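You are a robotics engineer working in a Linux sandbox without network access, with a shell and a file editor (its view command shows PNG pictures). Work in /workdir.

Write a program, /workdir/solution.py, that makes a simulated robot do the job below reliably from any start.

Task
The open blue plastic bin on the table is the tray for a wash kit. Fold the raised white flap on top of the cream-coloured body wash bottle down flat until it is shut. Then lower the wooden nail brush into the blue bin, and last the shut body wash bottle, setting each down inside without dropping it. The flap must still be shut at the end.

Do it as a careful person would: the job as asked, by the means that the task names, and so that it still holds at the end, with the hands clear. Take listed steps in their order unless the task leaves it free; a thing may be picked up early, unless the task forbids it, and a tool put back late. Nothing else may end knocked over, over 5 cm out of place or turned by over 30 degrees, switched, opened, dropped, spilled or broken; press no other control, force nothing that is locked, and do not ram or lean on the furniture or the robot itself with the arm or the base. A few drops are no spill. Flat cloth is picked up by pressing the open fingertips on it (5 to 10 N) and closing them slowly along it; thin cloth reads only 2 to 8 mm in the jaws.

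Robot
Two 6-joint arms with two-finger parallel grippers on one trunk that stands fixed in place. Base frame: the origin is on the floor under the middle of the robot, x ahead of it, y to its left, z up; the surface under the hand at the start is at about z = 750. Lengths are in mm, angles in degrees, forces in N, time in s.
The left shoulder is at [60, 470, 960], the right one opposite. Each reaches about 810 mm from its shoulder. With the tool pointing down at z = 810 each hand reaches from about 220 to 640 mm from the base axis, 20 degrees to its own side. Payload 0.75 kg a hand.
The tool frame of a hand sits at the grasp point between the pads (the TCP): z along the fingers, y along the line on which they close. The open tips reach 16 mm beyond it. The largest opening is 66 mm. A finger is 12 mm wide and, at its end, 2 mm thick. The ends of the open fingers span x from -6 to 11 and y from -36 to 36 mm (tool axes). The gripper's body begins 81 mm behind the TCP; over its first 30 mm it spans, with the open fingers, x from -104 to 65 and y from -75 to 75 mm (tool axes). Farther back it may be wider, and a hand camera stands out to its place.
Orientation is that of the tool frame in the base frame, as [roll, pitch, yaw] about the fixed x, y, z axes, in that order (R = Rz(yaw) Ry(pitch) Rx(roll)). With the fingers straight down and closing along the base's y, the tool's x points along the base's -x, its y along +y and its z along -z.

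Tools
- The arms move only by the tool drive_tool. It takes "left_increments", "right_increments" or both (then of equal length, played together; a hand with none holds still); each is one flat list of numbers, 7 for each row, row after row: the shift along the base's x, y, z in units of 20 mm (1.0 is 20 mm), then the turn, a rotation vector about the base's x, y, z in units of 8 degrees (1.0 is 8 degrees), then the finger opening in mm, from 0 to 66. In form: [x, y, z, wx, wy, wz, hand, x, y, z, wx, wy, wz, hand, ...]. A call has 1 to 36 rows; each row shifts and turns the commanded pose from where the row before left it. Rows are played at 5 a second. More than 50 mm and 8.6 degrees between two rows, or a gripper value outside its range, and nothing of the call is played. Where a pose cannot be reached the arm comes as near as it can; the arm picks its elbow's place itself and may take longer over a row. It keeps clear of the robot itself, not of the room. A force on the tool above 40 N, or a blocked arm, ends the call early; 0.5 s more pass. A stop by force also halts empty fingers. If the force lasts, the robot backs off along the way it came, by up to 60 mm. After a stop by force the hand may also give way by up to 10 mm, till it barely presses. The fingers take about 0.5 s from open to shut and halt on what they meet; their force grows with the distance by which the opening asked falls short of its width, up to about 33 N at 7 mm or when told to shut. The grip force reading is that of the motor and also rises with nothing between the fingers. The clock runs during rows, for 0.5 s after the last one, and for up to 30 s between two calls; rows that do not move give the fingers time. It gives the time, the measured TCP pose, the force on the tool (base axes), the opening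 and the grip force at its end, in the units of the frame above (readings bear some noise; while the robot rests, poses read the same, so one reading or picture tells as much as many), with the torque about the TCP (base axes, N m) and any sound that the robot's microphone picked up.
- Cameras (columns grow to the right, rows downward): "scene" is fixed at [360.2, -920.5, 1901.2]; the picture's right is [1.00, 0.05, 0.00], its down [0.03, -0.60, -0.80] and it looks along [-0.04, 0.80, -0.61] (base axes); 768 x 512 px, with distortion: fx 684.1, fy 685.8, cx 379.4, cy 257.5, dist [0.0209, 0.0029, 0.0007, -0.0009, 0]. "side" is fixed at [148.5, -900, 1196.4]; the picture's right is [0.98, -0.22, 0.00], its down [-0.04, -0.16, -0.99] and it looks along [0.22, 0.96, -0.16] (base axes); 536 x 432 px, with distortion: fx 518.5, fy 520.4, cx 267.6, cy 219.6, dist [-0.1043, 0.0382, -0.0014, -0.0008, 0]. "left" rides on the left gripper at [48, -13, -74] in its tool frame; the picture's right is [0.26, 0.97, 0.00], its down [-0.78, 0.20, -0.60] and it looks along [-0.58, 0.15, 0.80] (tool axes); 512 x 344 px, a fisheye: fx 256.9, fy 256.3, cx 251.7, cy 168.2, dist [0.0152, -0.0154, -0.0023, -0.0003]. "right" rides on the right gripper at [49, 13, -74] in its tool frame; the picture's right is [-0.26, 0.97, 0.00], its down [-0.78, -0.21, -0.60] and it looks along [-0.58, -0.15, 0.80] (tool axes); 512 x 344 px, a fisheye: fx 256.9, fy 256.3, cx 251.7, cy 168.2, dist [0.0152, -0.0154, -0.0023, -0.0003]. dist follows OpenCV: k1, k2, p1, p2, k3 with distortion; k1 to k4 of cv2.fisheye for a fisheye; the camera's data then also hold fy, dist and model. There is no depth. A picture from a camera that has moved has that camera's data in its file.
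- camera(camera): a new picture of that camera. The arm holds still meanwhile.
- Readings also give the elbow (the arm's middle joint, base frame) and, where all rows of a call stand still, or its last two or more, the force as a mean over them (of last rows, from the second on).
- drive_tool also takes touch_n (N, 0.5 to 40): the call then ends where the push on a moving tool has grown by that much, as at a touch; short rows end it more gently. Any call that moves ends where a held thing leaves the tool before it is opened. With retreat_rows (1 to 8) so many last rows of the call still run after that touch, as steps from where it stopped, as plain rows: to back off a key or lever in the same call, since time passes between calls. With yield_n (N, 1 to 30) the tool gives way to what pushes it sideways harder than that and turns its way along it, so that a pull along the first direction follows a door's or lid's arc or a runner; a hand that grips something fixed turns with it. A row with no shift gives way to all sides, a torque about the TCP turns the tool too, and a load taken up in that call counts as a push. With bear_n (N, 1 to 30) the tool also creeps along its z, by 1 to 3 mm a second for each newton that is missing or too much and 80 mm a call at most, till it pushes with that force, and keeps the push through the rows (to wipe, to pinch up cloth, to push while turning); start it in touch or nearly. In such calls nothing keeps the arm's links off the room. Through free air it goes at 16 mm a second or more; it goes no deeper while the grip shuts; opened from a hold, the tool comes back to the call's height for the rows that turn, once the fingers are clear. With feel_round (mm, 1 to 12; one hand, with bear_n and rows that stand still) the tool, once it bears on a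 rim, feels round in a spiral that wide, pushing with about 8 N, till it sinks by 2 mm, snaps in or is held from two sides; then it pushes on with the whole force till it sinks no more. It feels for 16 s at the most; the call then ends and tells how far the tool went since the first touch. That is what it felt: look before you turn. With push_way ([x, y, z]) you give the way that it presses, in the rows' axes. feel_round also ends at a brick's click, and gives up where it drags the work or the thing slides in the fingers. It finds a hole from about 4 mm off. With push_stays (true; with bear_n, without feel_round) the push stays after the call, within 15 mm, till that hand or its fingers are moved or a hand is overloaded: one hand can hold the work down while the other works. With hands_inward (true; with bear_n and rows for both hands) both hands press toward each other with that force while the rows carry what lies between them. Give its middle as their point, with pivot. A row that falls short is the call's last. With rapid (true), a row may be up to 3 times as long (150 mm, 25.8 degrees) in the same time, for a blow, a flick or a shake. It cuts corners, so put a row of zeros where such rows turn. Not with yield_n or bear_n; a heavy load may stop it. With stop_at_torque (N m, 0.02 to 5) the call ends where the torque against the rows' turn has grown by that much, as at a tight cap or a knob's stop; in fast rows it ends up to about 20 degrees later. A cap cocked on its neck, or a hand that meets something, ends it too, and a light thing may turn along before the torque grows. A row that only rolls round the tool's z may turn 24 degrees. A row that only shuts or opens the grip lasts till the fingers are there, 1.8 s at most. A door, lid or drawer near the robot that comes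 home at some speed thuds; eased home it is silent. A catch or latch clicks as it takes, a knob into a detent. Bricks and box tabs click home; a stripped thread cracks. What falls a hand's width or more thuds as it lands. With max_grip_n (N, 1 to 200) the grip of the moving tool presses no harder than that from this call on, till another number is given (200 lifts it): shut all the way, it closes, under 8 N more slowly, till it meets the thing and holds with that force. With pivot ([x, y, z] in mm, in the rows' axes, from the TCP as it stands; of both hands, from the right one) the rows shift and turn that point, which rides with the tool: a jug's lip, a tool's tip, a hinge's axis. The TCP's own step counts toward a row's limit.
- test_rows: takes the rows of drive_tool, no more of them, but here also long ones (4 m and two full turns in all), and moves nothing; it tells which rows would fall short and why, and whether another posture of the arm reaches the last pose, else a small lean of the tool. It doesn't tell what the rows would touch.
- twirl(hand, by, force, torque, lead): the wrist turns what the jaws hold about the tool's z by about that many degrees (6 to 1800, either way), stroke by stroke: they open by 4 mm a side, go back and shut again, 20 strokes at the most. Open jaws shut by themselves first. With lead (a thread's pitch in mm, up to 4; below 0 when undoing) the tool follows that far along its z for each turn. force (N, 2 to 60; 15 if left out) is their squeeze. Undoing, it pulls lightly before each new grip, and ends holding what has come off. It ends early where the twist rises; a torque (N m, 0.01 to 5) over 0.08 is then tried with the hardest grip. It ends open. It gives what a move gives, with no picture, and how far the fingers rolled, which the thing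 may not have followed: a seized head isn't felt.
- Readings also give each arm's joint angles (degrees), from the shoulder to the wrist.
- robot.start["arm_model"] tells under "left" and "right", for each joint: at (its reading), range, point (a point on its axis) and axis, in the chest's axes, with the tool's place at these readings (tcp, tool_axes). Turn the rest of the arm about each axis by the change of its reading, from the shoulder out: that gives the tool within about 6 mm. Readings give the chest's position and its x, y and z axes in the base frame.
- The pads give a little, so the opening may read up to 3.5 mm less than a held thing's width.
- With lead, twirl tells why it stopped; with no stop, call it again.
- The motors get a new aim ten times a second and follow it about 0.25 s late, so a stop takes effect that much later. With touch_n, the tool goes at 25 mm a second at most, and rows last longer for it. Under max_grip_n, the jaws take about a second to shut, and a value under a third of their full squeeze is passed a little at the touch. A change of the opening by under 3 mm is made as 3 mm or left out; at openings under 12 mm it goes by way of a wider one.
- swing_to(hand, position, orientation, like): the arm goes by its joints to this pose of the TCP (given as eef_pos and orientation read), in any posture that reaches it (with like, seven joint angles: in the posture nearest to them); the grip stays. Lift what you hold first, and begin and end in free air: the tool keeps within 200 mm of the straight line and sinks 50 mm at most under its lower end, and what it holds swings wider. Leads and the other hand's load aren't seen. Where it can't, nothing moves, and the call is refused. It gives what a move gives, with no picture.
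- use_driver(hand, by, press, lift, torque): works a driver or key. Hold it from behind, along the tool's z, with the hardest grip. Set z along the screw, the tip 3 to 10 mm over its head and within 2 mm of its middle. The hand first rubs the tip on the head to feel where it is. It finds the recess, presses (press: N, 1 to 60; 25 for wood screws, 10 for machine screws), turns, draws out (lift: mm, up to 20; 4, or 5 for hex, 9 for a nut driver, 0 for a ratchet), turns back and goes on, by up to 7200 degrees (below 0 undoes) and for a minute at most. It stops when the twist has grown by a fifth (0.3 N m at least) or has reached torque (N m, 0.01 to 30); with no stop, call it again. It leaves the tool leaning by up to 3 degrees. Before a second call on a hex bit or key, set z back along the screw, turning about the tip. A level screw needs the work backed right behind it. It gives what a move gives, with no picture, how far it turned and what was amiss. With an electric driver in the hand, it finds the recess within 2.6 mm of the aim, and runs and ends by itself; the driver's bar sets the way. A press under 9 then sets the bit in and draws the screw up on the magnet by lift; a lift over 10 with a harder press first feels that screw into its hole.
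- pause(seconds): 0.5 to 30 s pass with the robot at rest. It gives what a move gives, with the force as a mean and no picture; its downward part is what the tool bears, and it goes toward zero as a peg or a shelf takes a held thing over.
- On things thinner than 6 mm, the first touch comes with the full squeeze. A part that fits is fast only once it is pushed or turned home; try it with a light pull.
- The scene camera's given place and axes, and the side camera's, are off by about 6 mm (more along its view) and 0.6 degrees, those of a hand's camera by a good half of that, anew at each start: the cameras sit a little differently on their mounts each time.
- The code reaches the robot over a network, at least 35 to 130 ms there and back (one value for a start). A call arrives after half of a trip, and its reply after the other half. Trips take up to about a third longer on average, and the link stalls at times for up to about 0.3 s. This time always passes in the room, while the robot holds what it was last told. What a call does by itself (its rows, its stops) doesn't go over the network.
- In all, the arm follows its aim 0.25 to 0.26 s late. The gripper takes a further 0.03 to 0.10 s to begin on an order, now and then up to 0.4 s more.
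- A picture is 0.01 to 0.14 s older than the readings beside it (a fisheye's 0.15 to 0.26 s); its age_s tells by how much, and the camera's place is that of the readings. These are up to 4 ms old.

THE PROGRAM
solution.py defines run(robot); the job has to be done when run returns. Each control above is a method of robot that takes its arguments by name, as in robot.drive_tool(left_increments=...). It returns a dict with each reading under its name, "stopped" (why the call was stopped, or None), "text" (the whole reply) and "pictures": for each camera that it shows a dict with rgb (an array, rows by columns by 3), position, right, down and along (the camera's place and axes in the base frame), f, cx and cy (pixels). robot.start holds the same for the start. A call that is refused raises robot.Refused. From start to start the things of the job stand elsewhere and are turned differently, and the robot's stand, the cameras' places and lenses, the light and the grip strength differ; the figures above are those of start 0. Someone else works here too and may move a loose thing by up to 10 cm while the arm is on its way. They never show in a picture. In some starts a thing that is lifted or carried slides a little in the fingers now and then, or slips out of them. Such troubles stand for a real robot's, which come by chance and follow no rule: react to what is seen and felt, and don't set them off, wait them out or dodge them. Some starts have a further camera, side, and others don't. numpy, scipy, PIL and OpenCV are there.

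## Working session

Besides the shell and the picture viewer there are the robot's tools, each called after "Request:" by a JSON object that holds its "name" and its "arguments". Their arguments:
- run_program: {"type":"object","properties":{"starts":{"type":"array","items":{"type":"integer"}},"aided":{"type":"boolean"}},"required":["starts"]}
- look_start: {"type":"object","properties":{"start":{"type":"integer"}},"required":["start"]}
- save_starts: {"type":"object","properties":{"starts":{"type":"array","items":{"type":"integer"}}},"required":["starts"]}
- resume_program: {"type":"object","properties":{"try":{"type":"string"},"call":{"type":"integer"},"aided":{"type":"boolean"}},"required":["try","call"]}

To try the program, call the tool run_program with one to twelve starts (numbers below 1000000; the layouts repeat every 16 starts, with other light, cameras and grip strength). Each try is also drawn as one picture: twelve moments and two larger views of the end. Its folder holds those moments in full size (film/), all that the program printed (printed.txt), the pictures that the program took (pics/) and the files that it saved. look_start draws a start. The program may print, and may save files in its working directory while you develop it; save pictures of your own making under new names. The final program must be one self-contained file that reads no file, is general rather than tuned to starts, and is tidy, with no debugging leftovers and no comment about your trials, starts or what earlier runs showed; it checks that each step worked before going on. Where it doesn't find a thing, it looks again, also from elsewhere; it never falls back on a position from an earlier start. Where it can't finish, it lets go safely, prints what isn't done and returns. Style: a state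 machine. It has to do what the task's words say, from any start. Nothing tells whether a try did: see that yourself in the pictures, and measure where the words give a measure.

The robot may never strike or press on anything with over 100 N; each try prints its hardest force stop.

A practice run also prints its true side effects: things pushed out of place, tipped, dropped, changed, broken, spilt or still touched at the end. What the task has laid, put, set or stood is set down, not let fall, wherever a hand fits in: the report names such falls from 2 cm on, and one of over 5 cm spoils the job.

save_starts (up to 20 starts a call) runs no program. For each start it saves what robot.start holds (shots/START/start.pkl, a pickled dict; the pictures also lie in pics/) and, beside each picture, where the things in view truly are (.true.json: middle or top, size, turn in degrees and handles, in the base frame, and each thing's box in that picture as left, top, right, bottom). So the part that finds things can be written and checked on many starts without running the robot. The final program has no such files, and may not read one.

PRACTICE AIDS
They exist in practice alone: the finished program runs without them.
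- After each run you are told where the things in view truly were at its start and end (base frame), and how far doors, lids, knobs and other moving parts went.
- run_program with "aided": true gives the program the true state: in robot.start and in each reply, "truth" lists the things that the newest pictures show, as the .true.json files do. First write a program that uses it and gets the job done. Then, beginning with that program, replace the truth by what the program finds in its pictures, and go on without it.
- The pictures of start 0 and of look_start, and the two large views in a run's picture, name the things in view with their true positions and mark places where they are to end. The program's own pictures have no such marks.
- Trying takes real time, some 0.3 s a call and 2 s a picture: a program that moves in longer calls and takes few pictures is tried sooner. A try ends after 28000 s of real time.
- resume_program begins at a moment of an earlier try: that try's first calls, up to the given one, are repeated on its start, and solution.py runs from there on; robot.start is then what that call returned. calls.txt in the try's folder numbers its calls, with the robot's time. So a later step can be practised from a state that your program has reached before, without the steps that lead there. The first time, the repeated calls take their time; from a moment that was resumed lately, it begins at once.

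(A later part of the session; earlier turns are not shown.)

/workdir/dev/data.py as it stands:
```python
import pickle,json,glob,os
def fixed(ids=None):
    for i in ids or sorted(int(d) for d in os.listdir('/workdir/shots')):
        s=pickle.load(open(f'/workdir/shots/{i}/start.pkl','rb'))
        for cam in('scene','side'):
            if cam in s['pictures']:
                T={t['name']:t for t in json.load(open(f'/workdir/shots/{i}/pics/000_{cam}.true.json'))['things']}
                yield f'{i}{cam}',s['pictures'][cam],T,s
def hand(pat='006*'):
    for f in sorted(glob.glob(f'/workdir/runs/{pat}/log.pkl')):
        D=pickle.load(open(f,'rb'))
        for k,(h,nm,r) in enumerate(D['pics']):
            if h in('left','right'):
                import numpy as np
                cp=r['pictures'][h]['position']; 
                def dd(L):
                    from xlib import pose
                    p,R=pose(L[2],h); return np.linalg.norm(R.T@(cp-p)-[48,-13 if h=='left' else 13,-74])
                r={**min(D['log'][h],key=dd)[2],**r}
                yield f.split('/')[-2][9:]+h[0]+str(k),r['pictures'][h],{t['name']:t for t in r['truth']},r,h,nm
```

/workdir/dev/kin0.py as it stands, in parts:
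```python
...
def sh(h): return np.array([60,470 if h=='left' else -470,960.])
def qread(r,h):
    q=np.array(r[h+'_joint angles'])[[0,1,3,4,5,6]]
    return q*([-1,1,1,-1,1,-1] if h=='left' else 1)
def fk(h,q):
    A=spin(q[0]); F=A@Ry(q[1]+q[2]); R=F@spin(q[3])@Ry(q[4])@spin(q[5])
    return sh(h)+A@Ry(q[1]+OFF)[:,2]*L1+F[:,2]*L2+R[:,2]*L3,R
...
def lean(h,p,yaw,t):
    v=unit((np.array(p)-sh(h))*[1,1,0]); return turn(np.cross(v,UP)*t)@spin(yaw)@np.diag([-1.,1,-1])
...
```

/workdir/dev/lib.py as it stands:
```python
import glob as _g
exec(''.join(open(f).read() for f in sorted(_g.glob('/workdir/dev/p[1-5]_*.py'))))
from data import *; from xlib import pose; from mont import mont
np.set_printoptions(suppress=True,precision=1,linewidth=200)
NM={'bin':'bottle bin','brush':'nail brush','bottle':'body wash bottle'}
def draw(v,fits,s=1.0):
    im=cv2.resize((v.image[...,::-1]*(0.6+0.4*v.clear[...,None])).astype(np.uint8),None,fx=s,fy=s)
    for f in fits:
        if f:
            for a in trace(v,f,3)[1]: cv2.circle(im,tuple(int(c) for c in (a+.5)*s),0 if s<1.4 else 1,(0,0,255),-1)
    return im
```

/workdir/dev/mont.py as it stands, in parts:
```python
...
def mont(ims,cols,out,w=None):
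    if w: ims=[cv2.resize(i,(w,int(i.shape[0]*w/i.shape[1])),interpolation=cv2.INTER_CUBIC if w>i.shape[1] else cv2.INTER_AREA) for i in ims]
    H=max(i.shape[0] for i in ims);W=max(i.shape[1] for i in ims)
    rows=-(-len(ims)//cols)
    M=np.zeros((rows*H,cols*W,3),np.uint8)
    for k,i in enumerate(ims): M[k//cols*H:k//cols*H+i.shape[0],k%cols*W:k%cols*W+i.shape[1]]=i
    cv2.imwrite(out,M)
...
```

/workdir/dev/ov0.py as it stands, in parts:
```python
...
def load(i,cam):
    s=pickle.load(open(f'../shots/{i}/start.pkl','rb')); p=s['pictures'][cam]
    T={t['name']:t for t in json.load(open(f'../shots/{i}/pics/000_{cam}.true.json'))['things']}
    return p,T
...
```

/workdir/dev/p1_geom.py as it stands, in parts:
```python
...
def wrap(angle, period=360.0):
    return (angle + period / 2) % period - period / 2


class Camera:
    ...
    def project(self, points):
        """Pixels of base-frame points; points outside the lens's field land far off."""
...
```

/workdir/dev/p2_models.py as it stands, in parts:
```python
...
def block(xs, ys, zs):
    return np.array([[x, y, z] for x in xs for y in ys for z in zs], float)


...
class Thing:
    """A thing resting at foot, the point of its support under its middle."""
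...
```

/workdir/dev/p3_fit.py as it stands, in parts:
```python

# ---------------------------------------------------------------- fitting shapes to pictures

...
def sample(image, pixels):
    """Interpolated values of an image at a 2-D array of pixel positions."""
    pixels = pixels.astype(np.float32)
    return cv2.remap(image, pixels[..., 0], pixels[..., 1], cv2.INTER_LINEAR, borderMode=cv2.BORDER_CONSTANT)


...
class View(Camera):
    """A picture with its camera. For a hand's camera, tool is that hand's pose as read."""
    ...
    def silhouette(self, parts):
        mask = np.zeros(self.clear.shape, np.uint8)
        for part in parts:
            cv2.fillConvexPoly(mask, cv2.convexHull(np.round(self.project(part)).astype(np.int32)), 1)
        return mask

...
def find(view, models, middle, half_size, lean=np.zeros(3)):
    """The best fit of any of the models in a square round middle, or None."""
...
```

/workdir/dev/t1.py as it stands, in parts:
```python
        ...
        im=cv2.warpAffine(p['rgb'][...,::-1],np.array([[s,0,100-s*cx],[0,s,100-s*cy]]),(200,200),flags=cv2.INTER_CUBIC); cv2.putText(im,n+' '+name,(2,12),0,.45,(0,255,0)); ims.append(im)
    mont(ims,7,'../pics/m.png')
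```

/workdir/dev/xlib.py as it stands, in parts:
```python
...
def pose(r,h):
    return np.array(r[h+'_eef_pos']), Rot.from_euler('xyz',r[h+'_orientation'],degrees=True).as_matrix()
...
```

```bash
cd /workdir/dev; cat > an3.py <<'E'
from lib import *
S={'L':np.array([60,470]),'R':np.array([60,-470])}
for i in range(16):
    T={}
    for k in range(i,60,16):
        for cam in('scene','side','left','right'):
            for t in json.load(open(f'/workdir/shots/{k}/pics/000_{cam}.true.json'))['things']:
                if k==i: T[(t['name'],tuple(t['centre']))]=t
    o=f'{i:2d} '
    for n in ('bottle','brush','bin'):
        t=[t for (m,_),t in T.items() if m==NM[n]][0]; c=np.array(t['centre'][:2])
        o+=f"{n} ({c[0]:.0f},{c[1]:.0f}) y{t['yaw']:.0f} L{np.linalg.norm(c-S['L']):.0f} R{np.linalg.norm(c-S['R']):.0f} | "
    cl=[f"{t['name'].split()[-1]}({t['centre'][0]:.0f},{t['centre'][1]:.0f},h{t['foot_top_z'][1]-750:.0f})" for (m,_),t in T.items() if 'size' in t and m not in NM.values() and abs(t['centre'][1])<230 and t['centre'][0]<680 and 'cap' not in m]
    print(o,' '.join(cl))
E
python3 an3.py
cat > an4.py <<'E'
from lib import *
def chroma(px):
    l=np.log(px+8.); return np.median(l[:,0]-l[:,1]),np.median(l[:,2]-l[:,1]),np.median(px[:,1])
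R=[]
for n,p,T,s in fixed():
    v=View(p); row=[]
    m=v.silhouette([block((100,190),(-150,150),(830,))])>0
    row+=chroma(v.image[m]) if m.any() else [np.nan]*3
    row+=chroma(v.image.reshape(-1,3))
    g=np.stack([np.abs(cv2.Laplacian(v.image[...,c],cv2.CV_32F)) for c in range(3)],-1).reshape(-1,3); e=np.log((g**2).mean(0))/2; row+=[e[0]-e[1],e[2]-e[1],0]
    for name in('bottle','brush','bin'):
        t=T[NM[name]]; b=t.get('box')
        if b is None: row+=[np.nan]*3; continue
        l,tp,r,bt=b; w,h=r-l,bt-tp
        if name=='bottle': px=v.image[int(tp+.2*h):int(tp+.4*h),int(l+.35*w):int(r-.35*w)+1]
        elif name=='brush': px=v.image[int(tp+.3*h):int(tp+.5*h)+1,int(l+.4*w):int(r-.4*w)+1]
        else: px=v.image[int(tp+.35*h):int(tp+.65*h)+1,int(l+.3*w):int(r-.3*w)+1]
        row+=chroma(px.reshape(-1,3))
    R.append(row)
R=np.array(R); np.set_printoptions(precision=2)
names='plat all edge bottle brush bin'.split()
for k,n in enumerate(names): print(n,np.nanpercentile(R[:,3*k:3*k+3],[0,5,50,95,100],axis=0).T.tolist().__repr__()[:0],np.nanpercentile(R[:,3*k:3*k+3],[0,5,50,95,100],axis=0).T.ravel())
for k in(3,4,5):
  for j in(0,1,2):
    for c in(0,1):
        ok=np.isfinite(R[:,3*k+c]+R[:,3*j+c]); a,b=R[ok,3*j+c],R[ok,3*k+c]; co=np.polyfit(a,b,1)
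        print(names[k],names[j],c,'sd',round(b.std(),3),'res',round((b-np.polyval(co,a)).std(),3),co,end=' | ')
    print()
E
OMP_NUM_THREADS=1 python3 an4.py
```

```text
 0 bottle (297,124) y-7 L419 R640 | brush (583,261) y105 L563 R899 | bin (318,361) y88 L280 R870 |  
 1 bottle (296,108) y-85 L432 R624 | brush (395,136) y131 L473 R692 | bin (327,440) y154 L269 R948 |  
 2 bottle (320,-220) y168 L737 R361 | brush (503,-44) y-96 L679 R615 | bin (575,157) y-19 L603 R811 |  
 3 bottle (378,70) y45 L511 R627 | brush (520,76) y172 L606 R714 | bin (462,305) y172 L435 R873 |  
 4 bottle (308,86) y159 L457 R609 | brush (494,77) y-70 L585 R698 | bin (573,273) y-53 L550 R903 |  lid(590,-193,h35)
 5 bottle (307,130) y40 L420 R649 | brush (510,203) y-148 L523 R810 | bin (549,362) y-92 L501 R965 |  
 6 bottle (235,217) y139 L308 R709 | brush (392,66) y-44 L523 R630 | bin (327,400) y-54 L276 R910 |  
 7 bottle (271,132) y103 L398 R638 | brush (508,26) y-23 L631 R668 | bin (328,359) y47 L290 R871 |  lid(419,-150,h35) jar(419,-150,h32)
 8 bottle (274,126) y-110 L405 R633 | brush (353,22) y129 L535 R573 | bin (403,499) y-174 L344 R1028 |  lid(523,-150,h35) jar(523,-150,h32)
 9 bottle (254,23) y-73 L487 R530 | brush (379,-293) y-5 L827 R365 | bin (629,111) y48 L673 R813 |  
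10 bottle (300,105) y165 L437 R623 | brush (512,137) y127 L561 R757 | bin (368,418) y-45 L312 R940 |  
11 bottle (273,68) y-43 L455 R579 | brush (601,165) y-110 L621 R834 | bin (418,366) y131 L373 R909 |  
12 bottle (349,-89) y-144 L629 R478 | brush (553,-304) y163 L918 R520 | bin (558,-8) y100 L690 R679 |  
13 bottle (225,62) y-56 L440 R557 | brush (326,21) y-160 L522 R558 | bin (405,305) y-31 L382 R848 |  lid(435,-150,h35) jar(435,-150,h32)
14 bottle (306,141) y91 L411 R659 | brush (524,-30) y-3 L682 R639 | bin (329,328) y103 L304 R842 |  lid(477,-150,h35) jar(477,-150,h32)
15 bottle (293,248) y138 L322 R755 | brush (570,41) y-90 L666 R722 | bin (530,438) y83 L471 R1022 |  
plat  [ -0.17  -0.13  -0.06  -0.     0.13  -0.12  -0.02   0.04   0.11   0.13  15.36  23.03  31.48  81.27 113.65]
all  [ -0.21  -0.16  -0.09  -0.02   0.12  -0.12  -0.01   0.04   0.1    0.12  36.59  39.35  57.01  99.8  111.96]
edge  [-0.07 -0.06 -0.03 -0.01  0.04 -0.04 -0.01  0.01  0.04  0.06  0.    0.    0.    0.    0.  ]
bottle  [ -0.12  -0.1    0.01   0.06   0.2   -0.28  -0.19  -0.12  -0.05  -0.    68.9   80.32 156.02 203.93 220.55]
brush  [ -0.05   0.13   0.19   0.24   0.39  -0.51  -0.41  -0.34  -0.26   0.18  54.72 105.6  132.79 168.19 203.49]
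bin  [ -0.63  -0.56  -0.45  -0.33   0.05  -0.16   0.48   0.56   0.74   0.85  10.58  20.59  54.05  76.85 180.86]
bottle plat 0 sd 0.051 res 0.044 [0.61 0.04] | bottle plat 1 sd 0.044 res 0.035 [ 0.73 -0.15] | 
bottle all 0 sd 0.051 res 0.047 [0.44 0.04] | bottle all 1 sd 0.044 res 0.033 [ 0.82 -0.15] | 
bottle edge 0 sd 0.051 res 0.047 [1.3  0.04] | bottle edge 1 sd 0.044 res 0.03 [ 2.13 -0.15] | 
brush plat 0 sd 0.048 res 0.04 [0.61 0.23] | brush plat 1 sd 0.074 res 0.067 [ 0.77 -0.37] | 
brush all 0 sd 0.048 res 0.043 [0.44 0.22] | brush all 1 sd 0.074 res 0.066 [ 0.89 -0.37] | 
brush edge 0 sd 0.048 res 0.042 [1.42 0.23] | brush edge 1 sd 0.074 res 0.066 [ 2.11 -0.36] | 
bin plat 0 sd 0.088 res 0.083 [ 0.73 -0.4 ] | bin plat 1 sd 0.116 res 0.114 [0.55 0.53] | 
bin all 0 sd 0.088 res 0.081 [ 0.72 -0.39] | bin all 1 sd 0.116 res 0.111 [0.9  0.52] | 
bin edge 0 sd 0.088 res 0.083 [ 1.92 -0.39] | bin edge 1 sd 0.116 res 0.11 [2.44 0.52] | 
```

```bash
cd /workdir/dev; cat > an5.py <<'E'
from lib import *
from kin0 import qread,fk,sh
from scipy.optimize import least_squares
np.set_printoptions(precision=2)
for f in sorted(glob.glob('/workdir/runs/006*/log.pkl')):
    D=pickle.load(open(f,'rb'))
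    for h in('left','right'):
        L=D['log'][h][-26:-1]
        C=np.array([l[1] for l in L]); M=np.array([qread(l[2],h) for l in L]); r=np.array([np.hypot(*(fk(h,q)[0]-sh(h))[:2]) for q in M])
        o=f'{f[14:26]} {h:5s} r{r.min():.0f}-{r.max():.0f} '
        for j in range(6):
            def res(x):
                d=x[1]*(r[1:]/450 if j==1 else 1); b=x[0]
                return np.clip(M[:-1,j],C[1:,j]+b-d,C[1:,j]+b+d)-M[1:,j]
            s=least_squares(res,[0,0.2],loss='soft_l1',f_scale=.1); o+=f'| b{s.x[0]:5.2f} d{s.x[1]:4.2f} e{res(s.x).std():4.2f}'
        print(o)
D=pickle.load(open(f,'rb')); L=D['log']['left'][-26:-1]
for a,l in zip(L,L[1:]): print(l[1]-l[0],qread(l[2],'left')-qread(a[2],'left'),qread(l[2],'left')-l[1],l[2]['left_wrist_force'])
print(l[2]['text'])
E
OMP_NUM_THREADS=1 python3 an5.py
```

```text
006_start12/ left  r381-497 | b 0.45 d0.20 e0.13| b 0.28 d1.18 e0.22| b-0.10 d0.35 e0.30| b-0.52 d1.26 e0.14| b 0.28 d0.50 e0.28| b 0.43 d0.22 e0.19
006_start12/ right r292-493 | b-0.21 d0.40 e0.33| b 0.59 d1.23 e0.14| b 0.22 d0.93 e0.47| b 0.30 d0.59 e0.34| b 0.22 d0.88 e0.45| b-0.03 d0.26 e0.33
006_start2/l left  r315-526 | b 0.39 d0.17 e0.14| b 1.29 d2.92 e1.11| b-2.35 d2.43 e1.75| b-0.71 d0.91 e0.14| b 2.31 d1.98 e1.55| b 0.34 d0.24 e0.21
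006_start2/l right r320-440 | b-0.05 d0.21 e0.20| b 0.42 d1.37 e0.32| b 0.10 d0.63 e0.21| b 0.42 d0.62 e0.25| b 0.42 d0.71 e0.37| b-0.14 d0.17 e0.13
006_start4/l left  r289-522 | b-0.08 d0.28 e0.22| b 0.32 d1.06 e0.16| b 0.62 d0.67 e0.32| b-0.35 d1.07 e0.26| b-0.13 d0.34 e0.40| b-0.05 d0.26 e0.29
006_start4/l right r332-450 | b-0.57 d0.13 e0.18| b 1.48 d1.33 e0.45| b-2.45 d0.79 e0.76| b 0.70 d0.91 e0.23| b 2.84 d1.00 e0.88| b-0.59 d0.16 e0.23
006_start9/l left  r336-483 | b 0.66 d0.27 e0.16| b 1.08 d0.98 e0.25| b-1.10 d0.49 e0.35| b-0.68 d0.59 e0.14| b 1.59 d0.42 e0.47| b 0.78 d0.22 e0.19
006_start9/l right r363-458 | b-0.07 d0.17 e0.15| b 0.52 d1.00 e0.14| b 0.03 d0.46 e0.10| b 0.21 d0.41 e0.13| b 0.08 d0.23 e0.12| b-0.04 d0.17 e0.10
[ 1.49  2.15  0.09  0.   -2.24  1.49] [ 1.1  2.   0.1  0.  -1.9  1.4] [ 0.41  0.32 -1.13 -1.1   2.2   0.62] [-13.7, 6.5, -4.0]
[-0.    1.49 -2.12  0.    0.63 -0.  ] [ 0.1  1.4 -1.7  0.   0.1  0. ] [ 0.51  0.23 -0.7  -1.1   1.67  0.62] [-17.4, 7.6, -7.8]
[ 1.02  1.93 -2.79  0.    0.87  1.02] [ 0.9  1.8 -2.7  0.   0.9  0.9] [ 0.4   0.1  -0.61 -1.1   1.71  0.5 ] [-19.5, 8.4, -8.6]
[ 0.35  0.5  -0.73  0.    0.23  0.35] [ 0.4  0.5 -0.7  0.   0.2  0.4] [ 0.44  0.11 -0.58 -1.1   1.68  0.55] [-17.6, 7.6, -6.8]
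[-0.6   3.32 -6.98  0.    3.66 -0.6 ] [-0.3  3.4 -7.1  0.   3.7 -0.3] [ 0.74  0.18 -0.7  -1.1   1.72  0.85] [-19.4, 9.4, -9.0]
[-0.42  0.42 -1.51  0.    1.09 -0.42] [-0.5  0.4 -1.6  0.   1.1 -0.4] [ 0.66  0.16 -0.79 -1.1   1.73  0.87] [-19.5, 10.7, -9.5]
[-16.84  -2.78   4.2    0.    -1.42 -25.01] [-16.8  -0.8   3.7   0.   -1.8 -24.9] [ 0.7   2.14 -1.29 -1.1   1.35  0.98] [18.7, -16.5, 5.9]
[-1.24  2.74 -7.2   0.    4.46 -1.24] [-1.2  0.4 -6.2  0.   4.1 -1.3] [ 0.74 -0.2  -0.29 -1.1   0.99  0.91] [-14.7, 16.3, -11.3]
[ 1.04 -1.58  0.71  0.    0.87  1.04] [ 0.7  0.  -0.1  0.   0.9  0.5] [ 0.4   1.38 -1.1  -1.1   1.02  0.37] [4.5, -4.6, -0.4]
[-0.94  3.95 -7.46  0.    3.51 -0.94] [-0.6  2.6 -6.9  0.   3.4 -0.6] [ 0.74  0.03 -0.55 -1.1   0.92  0.72] [-17.5, 17.5, -12.1]
[-0.14  0.88 -1.38  0.    0.5  -0.14] [-0.2  1.1 -1.8  0.   0.7 -0.1] [ 0.68  0.25 -0.97 -1.1   1.11  0.76] [-17.7, 18.3, -13.3]
[ 1.99  1.24  0.17  0.   -1.41  1.99] [ 1.7  1.1  0.1  0.  -1.1  1.6] [ 0.38  0.12 -1.04 -1.1   1.42  0.36] [-12.2, 11.5, -4.9]
[-0.05  2.23 -3.08  0.    0.86 -0.05] [ 0.   2.2 -2.6  0.   0.4  0. ] [ 0.43  0.09 -0.56 -1.1   0.97  0.41] [-16.1, 15.7, -10.0]
[-0.27  0.14 -0.88  0.    0.74 -0.27] [ 0.   0.2 -1.1  0.   0.8  0. ] [ 0.71  0.16 -0.78 -1.1   1.02  0.69] [-18.8, 18.5, -12.9]
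[ -2.54 -30.34  46.42   0.   -16.07  24.95] [ -2.2 -28.7  45.6  -0.1 -15.   25.1] [ 1.05  1.8  -1.6  -1.2   2.1   0.84] [13.1, -12.2, 5.9]
[ 0.49 -0.77 -0.22  0.    0.99  0.49] [ 0.2 -0.7  0.   0.   0.6  0.5] [ 0.76  1.87 -1.37 -1.2   1.7   0.85] [6.5, -7.4, -2.1]
[-0.61  0.15 -0.37  0.    0.22 -0.61] [-0.2 -0.1  0.   0.   0.1 -0.1] [ 1.17  1.61 -1.   -1.2   1.59  1.36] [5.4, -3.7, -4.6]
[ 0.14 -0.28  1.68  0.   -1.4   0.14] [ 0.  -0.1  0.9  0.  -0.8  0. ] [ 1.03  1.79 -1.78 -1.2   2.19  1.22] [12.6, -11.6, 5.2]
[-3.44  2.93 -0.55  0.   -2.38 -3.44] [-3.4  0.8  0.1 -0.1 -2.6 -3.4] [ 1.07 -0.34 -1.14 -1.3   1.97  1.25] [-0.7, 3.3, 3.4]
[-1.69 -0.14 -2.94  0.    3.08 -1.69] [-1.8  0.2 -2.4  0.   2.7 -1.8] [ 0.96 -0.   -0.59 -1.3   1.59  1.15] [-8.2, 10.4, -8.9]
[ 3.87 -2.57  1.79  0.    0.78  3.87] [ 3.5 -0.8  0.8  0.   0.7  3.4] [ 0.59  1.77 -1.58 -1.3   1.52  0.67] [10.9, -13.4, 3.6]
[-0.53 -0.32 -0.47  0.    0.79 -0.53] [ 0.  -0.3 -0.1  0.   0.9  0. ] [ 1.12  1.79 -1.22 -1.3   1.63  1.2 ] [7.0, -5.6, -2.9]
[  8.48  27.55 -35.11   0.     7.56 -67.48] [  7.5  25.2 -33.5   0.7   6.1 -68.1] [ 0.14 -0.56  0.4  -0.6   0.17  0.58] [-18.3, 14.7, -10.8]
[ 0.    0.18 -2.19  0.    2.02  0.  ] [ 0.   0.1 -1.9  0.   1.8  0. ] [ 0.14 -0.64  0.69 -0.6  -0.05  0.58] [-18.8, 14.5, -10.7]
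time: 66.5
left_eef_pos: [418.1, 167.9, 1042.0]
left_orientation: [-179.4, -0.3, 167.6]
left_wrist_force: [-18.8, 14.5, -10.7]
left_torque: [-0.32, -0.28, 0.01]
left_gripper_width: 66.0
left_finger_force: 0.1
left_joint angles: [39.9, 22.5, 0.0, 62.3, 0.6, 95.2, 27.5]
left_elbow: [189.9, 360.7, 1213.9]
right_eef_pos: [301.2, -399.5, 1121.4]
right_orientation: [-179.7, 0.0, 179.6]
right_wrist_force: [1.5, 0.6, 0.7]
right_torque: [-0.01, 0.02, -0.04]
right_gripper_width: 66.0
right_finger_force: 0.1
right_joint angles: [16.5, -19.2, 0.0, 98.0, -0.3, 101.3, 16.8]
right_elbow: [19.0, -482.1, 1262.8]
left joints allow a turn about the tool's z of: [200.0, -140.0]
chest position: [-0.1, 0.2, 960.0]
chest axes: [[1.0, 0.0, 0.0], [0.0, 1.0, 0.0], [0.0, 0.0, 1.0]]
```

```bash
cd /workdir/dev; cat > an6.py <<'E'
from lib import *
from kin0 import qread,fk,sh
R=[]
for f in sorted(glob.glob('/workdir/runs/006*/log.pkl')):
    D=pickle.load(open(f,'rb'))
    for h in('left','right'):
        for l in D['log'][h]:
            q=qread(l[2],h); p,Rm=fk(h,q); d=np.linalg.norm(p-Rm[:,2]*199.7-sh(h))
            R.append((d,np.linalg.norm(l[2][h+'_wrist_force']),*l[2][h+'_wrist_force'],*q))
            if l[2]['stopped']: print(l[2]['stopped'])
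R=np.array(R); R=R[np.argsort(-R[:,0])]; print(R[:30]); print(R[:,1].max())
E
OMP_NUM_THREADS=1 python3 an6.py; grep -h -i "hardest\|force stop" -r ../runs/*/printed.txt | head; cat ../runs/005_start3/printed.txt | head -40
```

```text
[[586.5  30.9 -20.2  20.2 -11.7 -44.9  36.6  40.4  -0.9 105.1  82.5]
 [584.4  34.7  23.4 -23.3  10.5 -45.8  36.4  41.9  -0.8  99.9  81.8]
 [579.8  34.2  23.  -22.7  11.1 -45.9  33.1  45.1  -0.8  99.8  81.8]
 [578.8  10.7  -5.9  -4.9  -7.4  40.4  40.5  45.7   1.6  55.  -60.2]
 [577.9  25.8 -18.1 -16.8  -7.5  42.2  35.6  46.3   1.1  69.   -0.6]
 [577.6   4.6  -1.6   2.4  -3.6 -31.5  34.7  46.5  -1.   82.3 -12.4]
 [575.8   8.    1.1  -0.8  -7.9 -19.   34.6  47.6  -0.8  95.4  33.8]
 [574.9  28.6 -25.9   8.8  -8.5 -19.2  36.   48.1  -0.7  96.7  33.7]
 [574.9  28.6 -19.7  17.5 -11.1 -41.9  30.7  48.1  -0.6 101.4   6.5]
 [574.8  23.6 -16.7 -16.6   1.5  43.4  53.2  48.2   0.9  67.8 -41. ]
 [574.8  32.2 -25.8  17.9  -7.  -34.7  40.8  48.2   0.4  52.4 -83. ]
 [574.3  25.4 -18.4  15.7  -7.9 -40.4  32.1  48.5  -0.8  85.2  29.4]
 [574.3  11.5   7.1  -5.4   7.2 -42.1  30.7  48.5  -0.6 100.9   6.3]
 [573.8  11.    6.3  -5.4   7.2 -42.1  30.7  48.8  -0.6 100.5   6.3]
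 [573.6  26.6 -18.4  16.7  -9.4 -40.4  31.2  48.9  -0.5  94.3   8.1]
 [573.4   7.9  -6.6   4.3  -0.7 -40.4  31.   49.   -0.5  94.6   8.1]
 [573.4  15.3 -11.6 -10.   -0.7  40.6  40.3  49.    1.4  53.3 -60. ]
 [572.7  29.3 -19.3  19.4 -10.4 -46.3  33.1  49.4  -0.9  99.5  81.3]
 [572.6  23.8 -16.6 -15.4  -7.2  41.6  32.8  49.5   1.   74.7 -42.5]
 [572.6  19.2  14.8 -12.2   0.1 -41.   34.   49.5  -0.8  81.3  29.1]
 [572.6  18.5  13.8 -12.3   0.7 -41.   34.   49.5  -0.8  81.3  29.1]
 [572.4  21.2 -16.9  11.6  -5.4 -31.6  33.5  49.6  -1.5  67.9   0.9]
 [572.2   6.6   2.2   0.1  -6.2  25.   33.1  49.7  -0.1  90.4  42.1]
 [572.    8.6   0.8  -0.8  -8.5  25.   33.2  49.8  -0.1  90.3  42.1]
 [571.7  26.4 -16.3 -17.8 -10.7  45.7  28.9  50.    0.6 100.9  13.5]
 [571.7   4.4  -2.2  -3.6   1.3  45.7  28.9  50.    0.6 100.9  13.5]
 [571.7  17.2  12.4  11.9  -0.3  42.2  35.   50.    1.2  70.5 -42.3]
 [571.7   7.3   3.3  -2.4   6.1 -40.9  45.4  50.   -0.9  81.6  29.3]
 [571.7  18.6  13.3  12.9   1.6  42.2  35.1  50.    1.2  70.5 -42.3]
 [571.5   3.6   1.7   1.2   2.9  45.7  28.9  50.1   0.6 100.8  13.6]]
35.519149764598815
10 962 (110.0, ([378.0, 70.0, 838.0], 45.0, 0))
-2 967 (104.0, ([378.0, 70.0, 838.0], 45.0, 0))
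-12 969 (86.9, ([378.0, 70.0, 838.0], 45.0, 0))
-20 968 (71.7, ([378.0, 70.0, 838.0], 45.0, 0))
-27 965 (55.9, ([378.0, 70.0, 838.0], 45.0, 0))
-33 961 (41.6, ([378.0, 70.0, 838.0], 45.0, 0))
-37 956 (25.4, ([378.0, 70.0, 838.0], 45.0, 0))
t 21.7 cmd [380.1  67.9 965. ] err [  0.9   1.9 -15.7] [1.8 2.3 0.3] [16.1, -19.4, 4.3] 0.0 None []
      (4.9, ([378.0, 70.0, 838.0], 45.0, 0)) [16.65, -20.39, 3.72]
t 22.9 cmd [380.1  67.9 962. ] err [  1.3   1.5 -12.8] [1.6 2.1 0.3] [14.6, -17.5, 4.4] 0.0 None []
      (4.6, ([378.0, 70.0, 838.0], 45.0, 0)) [15.11, -18.09, 5.34]
t 24.1 cmd [380.1  67.9 959. ] err [  1.2   1.7 -10.1] [1.3 2.  0.3] [15.3, -17.7, 7.7] 0.0 None []
      (4.2, ([378.0, 70.0, 838.0], 45.0, 0)) [15.3, -17.85, 7.28]
t 25.3 cmd [380.1  67.9 956. ] err [ 1.3  1.5 -7.2] [1.  1.7 0.3] [13.5, -16.6, 7.8] 0.0 None []
      (3.9, ([378.0, 70.0, 838.0], 45.0, 0)) [14.27, -17.08, 8.42]
t 26.5 cmd [380.1  67.9 953. ] err [ 1.   1.9 -4.4] [0.8 1.6 0.3] [13.8, -15.4, 9.9] 0.0 None []
      (3.7, ([378.0, 70.0, 838.0], 45.0, 0)) [14.33, -15.41, 9.35]
t 27.6 cmd [380.1  67.9 950. ] err [ 1.1  1.6 -1.5] [0.6 1.3 0.3] [12.6, -14.5, 11.1] 0.0 None []
      (3.4, ([378.0, 70.0, 838.0], 45.0, 0)) [13.57, -14.8, 11.21]
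t 28.8 cmd [380.1  67.9 947. ] err [1.3 1.4 0.7] [0.4 1.3 0.3] [13.6, -14.1, 11.9] 0.0 None ['heard: click']
      (0.2, ([378.0, 70.0, 838.0], 45.0, 0)) [12.45, -13.72, 12.34]
t 30.0 cmd [380.1  67.9 944. ] err [1.6 1.1 3.8] [0.1 1.  0.3] [11.3, -12.4, 14.1] 0.0 None []
      (0.1, ([378.0, 70.0, 838.0], 45.0, 0)) [12.3, -13.39, 14.68]
t 31.2 cmd [380.1  67.9 941. ] err [1.4 1.4 6.7] [-0.1  0.8  0.3] [11.1, -12.7, 16.6] 0.0 None []
      (0.1, ([378.0, 70.0, 838.0], 45.0, 0)) [11.16, -13.47, 16.02]
t 32.4 cmd [380.1  67.9 938. ] err [2.1 0.5 9.7] [-0.4  0.6  0.3] [10.4, -12.1, 17.0] 0.0 None []
      (-0.0, ([378.0, 69.0, 838.0], 45.0, 0)) [11.11, -11.53, 17.93]
t 33.6 cmd [380.1  67.9 935. ] err [ 2.3  0.4 12.8] [-0.7  0.3  0.3] [11.0, -12.6, 19.1] 0.0 None []
      (-0.0, ([379.0, 69.0, 838.0], 45.0, 1)) [10.65, -12.29, 19.21]
t 34.8 cmd [380.1  67.9 932. ] err [ 2.2  0.4 15.7] [-0.8  0.1  0.3] [10.1, -10.8, 19.5] 0.0 None []
      (-0.0, ([379.0, 69.0, 838.0], 45.0, 1)) [10.42, -11.38, 20.57]
t 36.0 cmd [380.1  67.9 929. ] err [ 2.6  0.  18.8] [-1.3 -0.1  0.3] [6.0, -7.8, 21.9] 0.0 None []
      (-0.0, ([379.0, 69.0, 838.0], 45.0, 1)) [8.7, -9.33, 21.62]
t 37.2 cmd [380.1  67.9 926. ] err [ 3.4 -1.  21.8] [-1.6 -0.4  0.3] [9.2, -9.9, 24.0] 0.0 None []
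      (-0.0, ([379.0, 69.0, 838.0], 45.0, 1)) [9.23, -10.36, 24.22]
t 38.8 cmd [ 380.1   67.9 1020. ] err [-0.7  2.1  0. ] [0.5 1.3 0.3] [-16.4, 19.7, -8.6] 66.0 None []
    (0.0, ([308.0, 143.0, 771.0], 44.0, 90))
{'name': 'body wash bottle flip lid', 'centre': [244.0, 210.0, 771.0], 'handles': [[247.0, 208.0, 792.0]], 'moves': 'turns', 'axis': [-0.72, -0.69, 0.04], 'pivot': [246.0, 207.0, 751.0], 'now': 0.0, 'shut_open': [0.0, 150.0]}
```

```bash
cd /workdir/dev; cat > an7.py <<'E'
from lib import *
ims=[]
for i in range(16):
    s=pickle.load(open(f'/workdir/shots/{i}/start.pkl','rb')); v=View(s['pictures']['scene'])
    xs=np.arange(1000,50,-3.);ys=np.arange(850,-600,-4.)
    xs=np.arange(1000,50,-4.)
    g=np.stack(np.meshgrid(xs,ys,[750.],indexing='ij'),-1)[:,:,0]
    im=np.clip(sample(v.image,v.project(g))*1.5,0,255).astype(np.uint8)[...,::-1].copy()
    for x in range(200,1000,200): cv2.line(im,(0,int((1000-x)/4)),(362,int((1000-x)/4)),(0,110,0),1)
    for y in range(-400,801,200): cv2.line(im,(int((850-y)/4),0),(int((850-y)/4),240),(0,110,0),1)
    cv2.putText(im,str(i),(2,14),0,.5,(0,255,255)); ims.append(im)
mont(ims,4,'../pics/m.png')
E
OMP_NUM_THREADS=1 python3 an7.py
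```

```text
(no output)
```

View /workdir/pics/m.png

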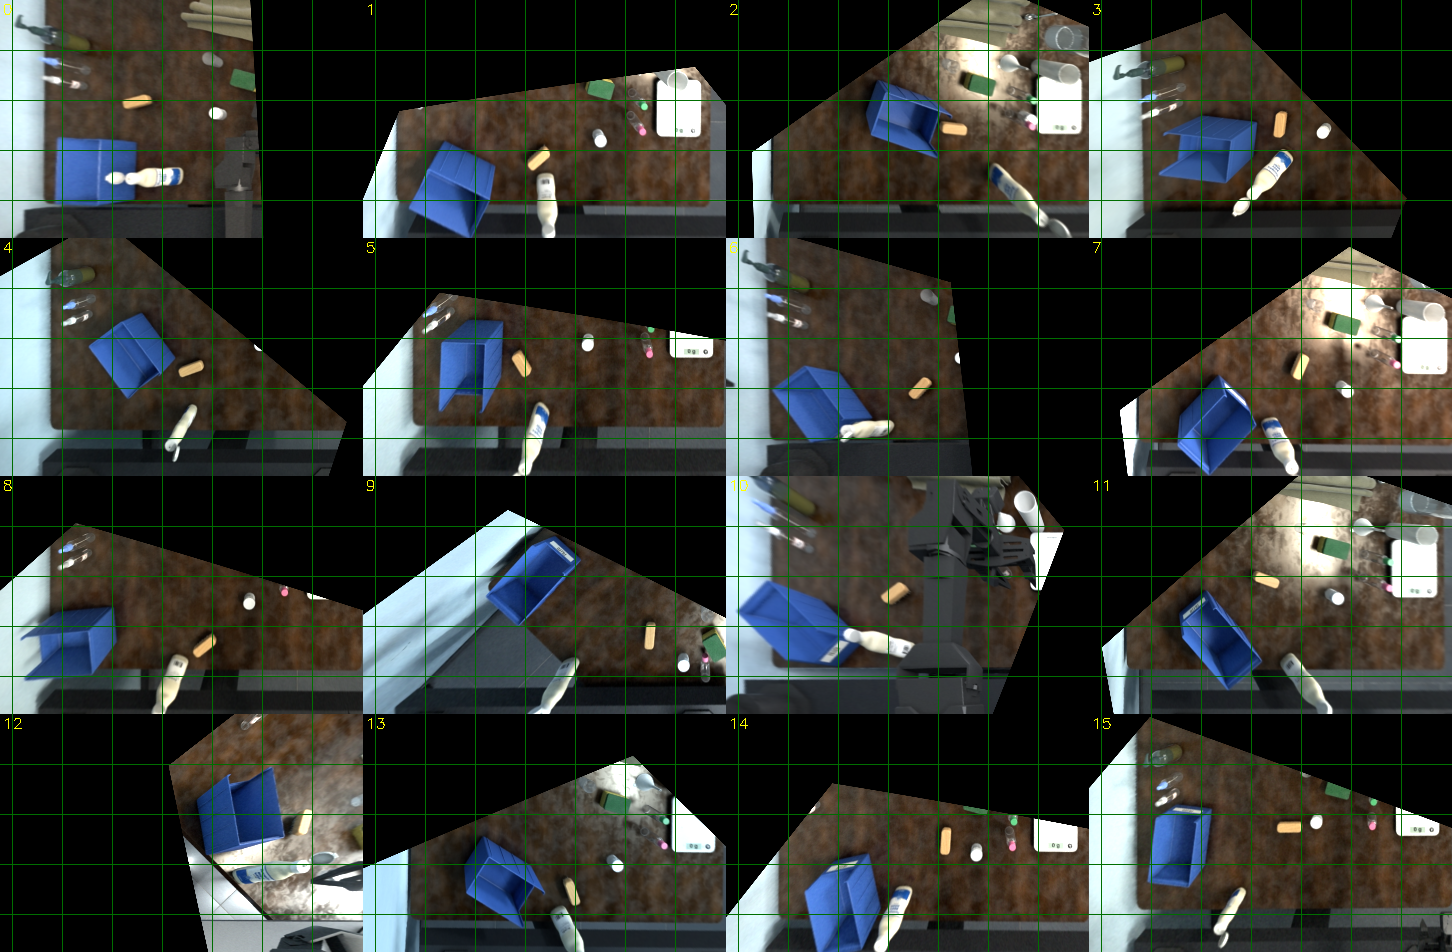

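```bash
cd /workdir/dev; cat > t2.py <<'E'
from lib import *
import time,sys
rng=np.random.default_rng(0); ims=[]
for n,p,T,r,h,nm in hand():
    name={v:k for k,v in NM.items()}[nm]
    v=View(p,pose(r,h),r[h+'_gripper_width']); t=T.get(nm)
    if t is None: continue
    t0=time.time(); m=Thing(name,np.array([0,0,750.]),flap=110 if name=='bottle' else 0)
    f=find(v,[m],np.array(t['centre'][:2])+rng.uniform(-40,40,2),140)
    if f is None: print(n,name,'none'); ims.append(draw(v,[])); continue
    print(n,name,'z%.0f'%v.pivot[2],f.thing.foot[:2]-t['centre'][:2],'yaw %.1f'%wrap(f.thing.yaw-t['yaw']),'flap %.0f'%f.thing.flap,f.lean[:2],'rise %.1f s %.2f sh %.2f t %.1f'%(f.rise,f.score,f.shown,time.time()-t0))
    im=draw(v,[f]); cv2.putText(im,n,(2,330),0,.7,(0,255,0),2); ims.append(im)
mont(ims,7,'../pics/m.png',256)
E
OMP_NUM_THREADS=1 python3 t2.py
```

```text
12r1 bottle z1040 [ 7.1 -7.3] yaw 1.0 flap 109 [ 1.8 -1.2] rise 1.3 s 0.78 sh 1.00 t 1.0
12r2 bottle z1010 [ 7.7 -6.8] yaw 1.2 flap 109 [ 1.8 -1.3] rise 2.1 s 0.78 sh 0.95 t 1.1
12r3 bottle z997 [ 7.3 -6.1] yaw 1.2 flap 109 [ 1.7 -1.5] rise 3.2 s 0.79 sh 0.92 t 1.0
12r4 bottle z1040 [ 4.5 -5.2] yaw 1.6 flap 109 [ 1.4 -1.8] rise 1.8 s 0.87 sh 1.00 t 1.1
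12r5 brush z1039 [ -3.1 -11.8] yaw 0.5 flap 0 [-0.3 -0.7] rise 2.9 s 0.88 sh 1.00 t 0.1
12r6 brush z902 [ 1.7 -9.6] yaw 0.5 flap 0 [-0.7 -1.2] rise 3.8 s 0.87 sh 1.00 t 0.1
12r7 brush z839 [ -1.9 -43.6] yaw 0.3 flap 0 [-0.1 -2. ] rise 3.7 s 0.85 sh 1.00 t 0.1
12r8 brush z1017 [ -4.3 -12.5] yaw -0.5 flap 0 [-0.2 -0.3] rise 1.9 s 0.88 sh 0.84 t 0.1
12r9 bin z1037 [ 9.7 -3.9] yaw 0.1 flap 0 [ 1.5 -1.4] rise 4.8 s 0.62 sh 0.46 t 0.8
12r10 bin z996 [ 5.5 -4.1] yaw 1.0 flap 0 [ 1.4 -1.1] rise 4.7 s 0.24 sh 0.20 t 0.9
2r1 bottle z1042 [-2.   4.8] yaw 4.3 flap 110 [-0.9 -0.6] rise -1.5 s 0.72 sh 1.00 t 1.0
2r2 bottle z1016 [-1.4  1.8] yaw 4.1 flap 109 [-0.9 -0.4] rise -0.8 s 0.72 sh 1.00 t 1.0
2r3 bottle z1005 [-3.3  3.5] yaw 3.7 flap 109 [-1.3 -0.3] rise -1.7 s 0.81 sh 1.00 t 0.9
2r4 bottle z1041 [-0.  2.] yaw 4.8 flap 105 [-0.9 -0.9] rise 0.2 s 0.58 sh 1.00 t 1.0
2r5 brush z1036 [ 2.5 40.4] yaw -177.0 flap 0 [0.1 0. ] rise 0.1 s 0.39 sh 0.73 t 0.1
2r6 brush z901 [-1.7  3.7] yaw -177.2 flap 0 [-0.2  0.1] rise -1.5 s 0.85 sh 1.00 t 0.1
2r7 brush z837 [-0.1  4.1] yaw -177.5 flap 0 [ 0.3 -0.2] rise -1.3 s 0.83 sh 1.00 t 0.1
2r8 brush z1015 [0.8 2.5] yaw -176.6 flap 0 [-0.1  0.1] rise -0.6 s 0.58 sh 0.33 t 0.1
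2l9 bin z1039 [-1.8 -6.5] yaw 2.0 flap 0 [ 1.2 -0.6] rise -0.5 s 0.65 sh 0.49 t 0.7
2l10 bin z1004 [26.4 29.3] yaw 92.9 flap 0 [ 1.2 -1.3] rise -1.1 s 0.36 sh 0.56 t 0.7
4l1 bottle z1041 [-3.6 -3. ] yaw -2.0 flap 108 [0.1 0.2] rise -2.5 s 0.68 sh 0.92 t 1.0
4l2 bottle z1010 [-1.9 -1.4] yaw -1.3 flap 110 [-0.1  0. ] rise -2.5 s 0.71 sh 0.95 t 1.0
4l3 bottle z998 [-3.3  0.3] yaw -2.2 flap 106 [ 0. -0.] rise -2.3 s 0.52 sh 0.95 t 1.1
4l4 bottle z1039 [-2.2  1.3] yaw -2.5 flap 106 [-0.7  0.1] rise -2.1 s 0.47 sh 1.00 t 1.1
4l5 brush z1037 [ 1.6 -4.3] yaw 177.4 flap 0 [-0.  -0.2] rise -0.3 s 0.64 sh 0.72 t 0.1
4l6 brush z900 [-4.3  2.6] yaw 177.2 flap 0 [0.  0.6] rise -3.0 s 0.77 sh 1.00 t 0.1
4l7 brush z842 [-1.8  1.6] yaw 177.2 flap 0 [-0.7 -0.5] rise -2.8 s 0.72 sh 0.88 t 0.1
4l8 brush z1016 [ 11.2 -33.2] yaw 177.3 flap 0 [ 0.2 -0.1] rise -0.7 s 0.37 sh 0.84 t 0.1
4l9 bin z1040 [-5.   0.3] yaw -3.5 flap 0 [0.5 0.8] rise 1.2 s 0.54 sh 0.72 t 0.8
4l10 bin z999 [-1.3 -0.1] yaw -2.4 flap 0 [-0.6 -0.5] rise -1.0 s 0.79 sh 0.63 t 0.8
9l1 bottle z1043 [ -5.  -13.2] yaw -0.1 flap 110 [2.6 2.3] rise 0.5 s 0.56 sh 1.00 t 1.1
9l2 bottle z1011 [ -6.  -13.2] yaw 0.5 flap 110 [2.5 2.4] rise 1.1 s 0.61 sh 1.00 t 1.0
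9l3 bottle z999 [ -5.7 -11.3] yaw 0.1 flap 109 [2.5 2.3] rise 1.2 s 0.58 sh 1.00 t 1.0
9l4 bottle z1043 [ -6.3 -12.1] yaw 1.4 flap 109 [2.5 2.3] rise -0.2 s 0.56 sh 1.00 t 1.1
9r5 brush z1041 [-25.1  17.9] yaw 178.1 flap 0 [-0.1 -0.4] rise 0.2 s 0.88 sh 0.91 t 0.1
9r6 brush z905 [-10.7   3.9] yaw 175.8 flap 0 [-0.8 -1.6] rise -0.8 s 0.85 sh 1.00 t 0.1
9r7 brush z845 [-6.5  0.9] yaw 175.2 flap 0 [-0.6 -2.3] rise -2.5 s 0.84 sh 0.83 t 0.1
9r8 brush z1030 [-23.9  18. ] yaw 177.9 flap 0 [-0.1 -0.3] rise -0.7 s 0.89 sh 0.84 t 0.1
9l9 bin z1039 [ 62.  -63.2] yaw -179.8 flap 0 [1.7 3. ] rise -7.0 s 0.36 sh 0.60 t 0.8
9l10 bin z997 [ 1.1 -5.2] yaw 0.6 flap 0 [3.1 1. ] rise -9.4 s 0.73 sh 0.65 t 0.7
```

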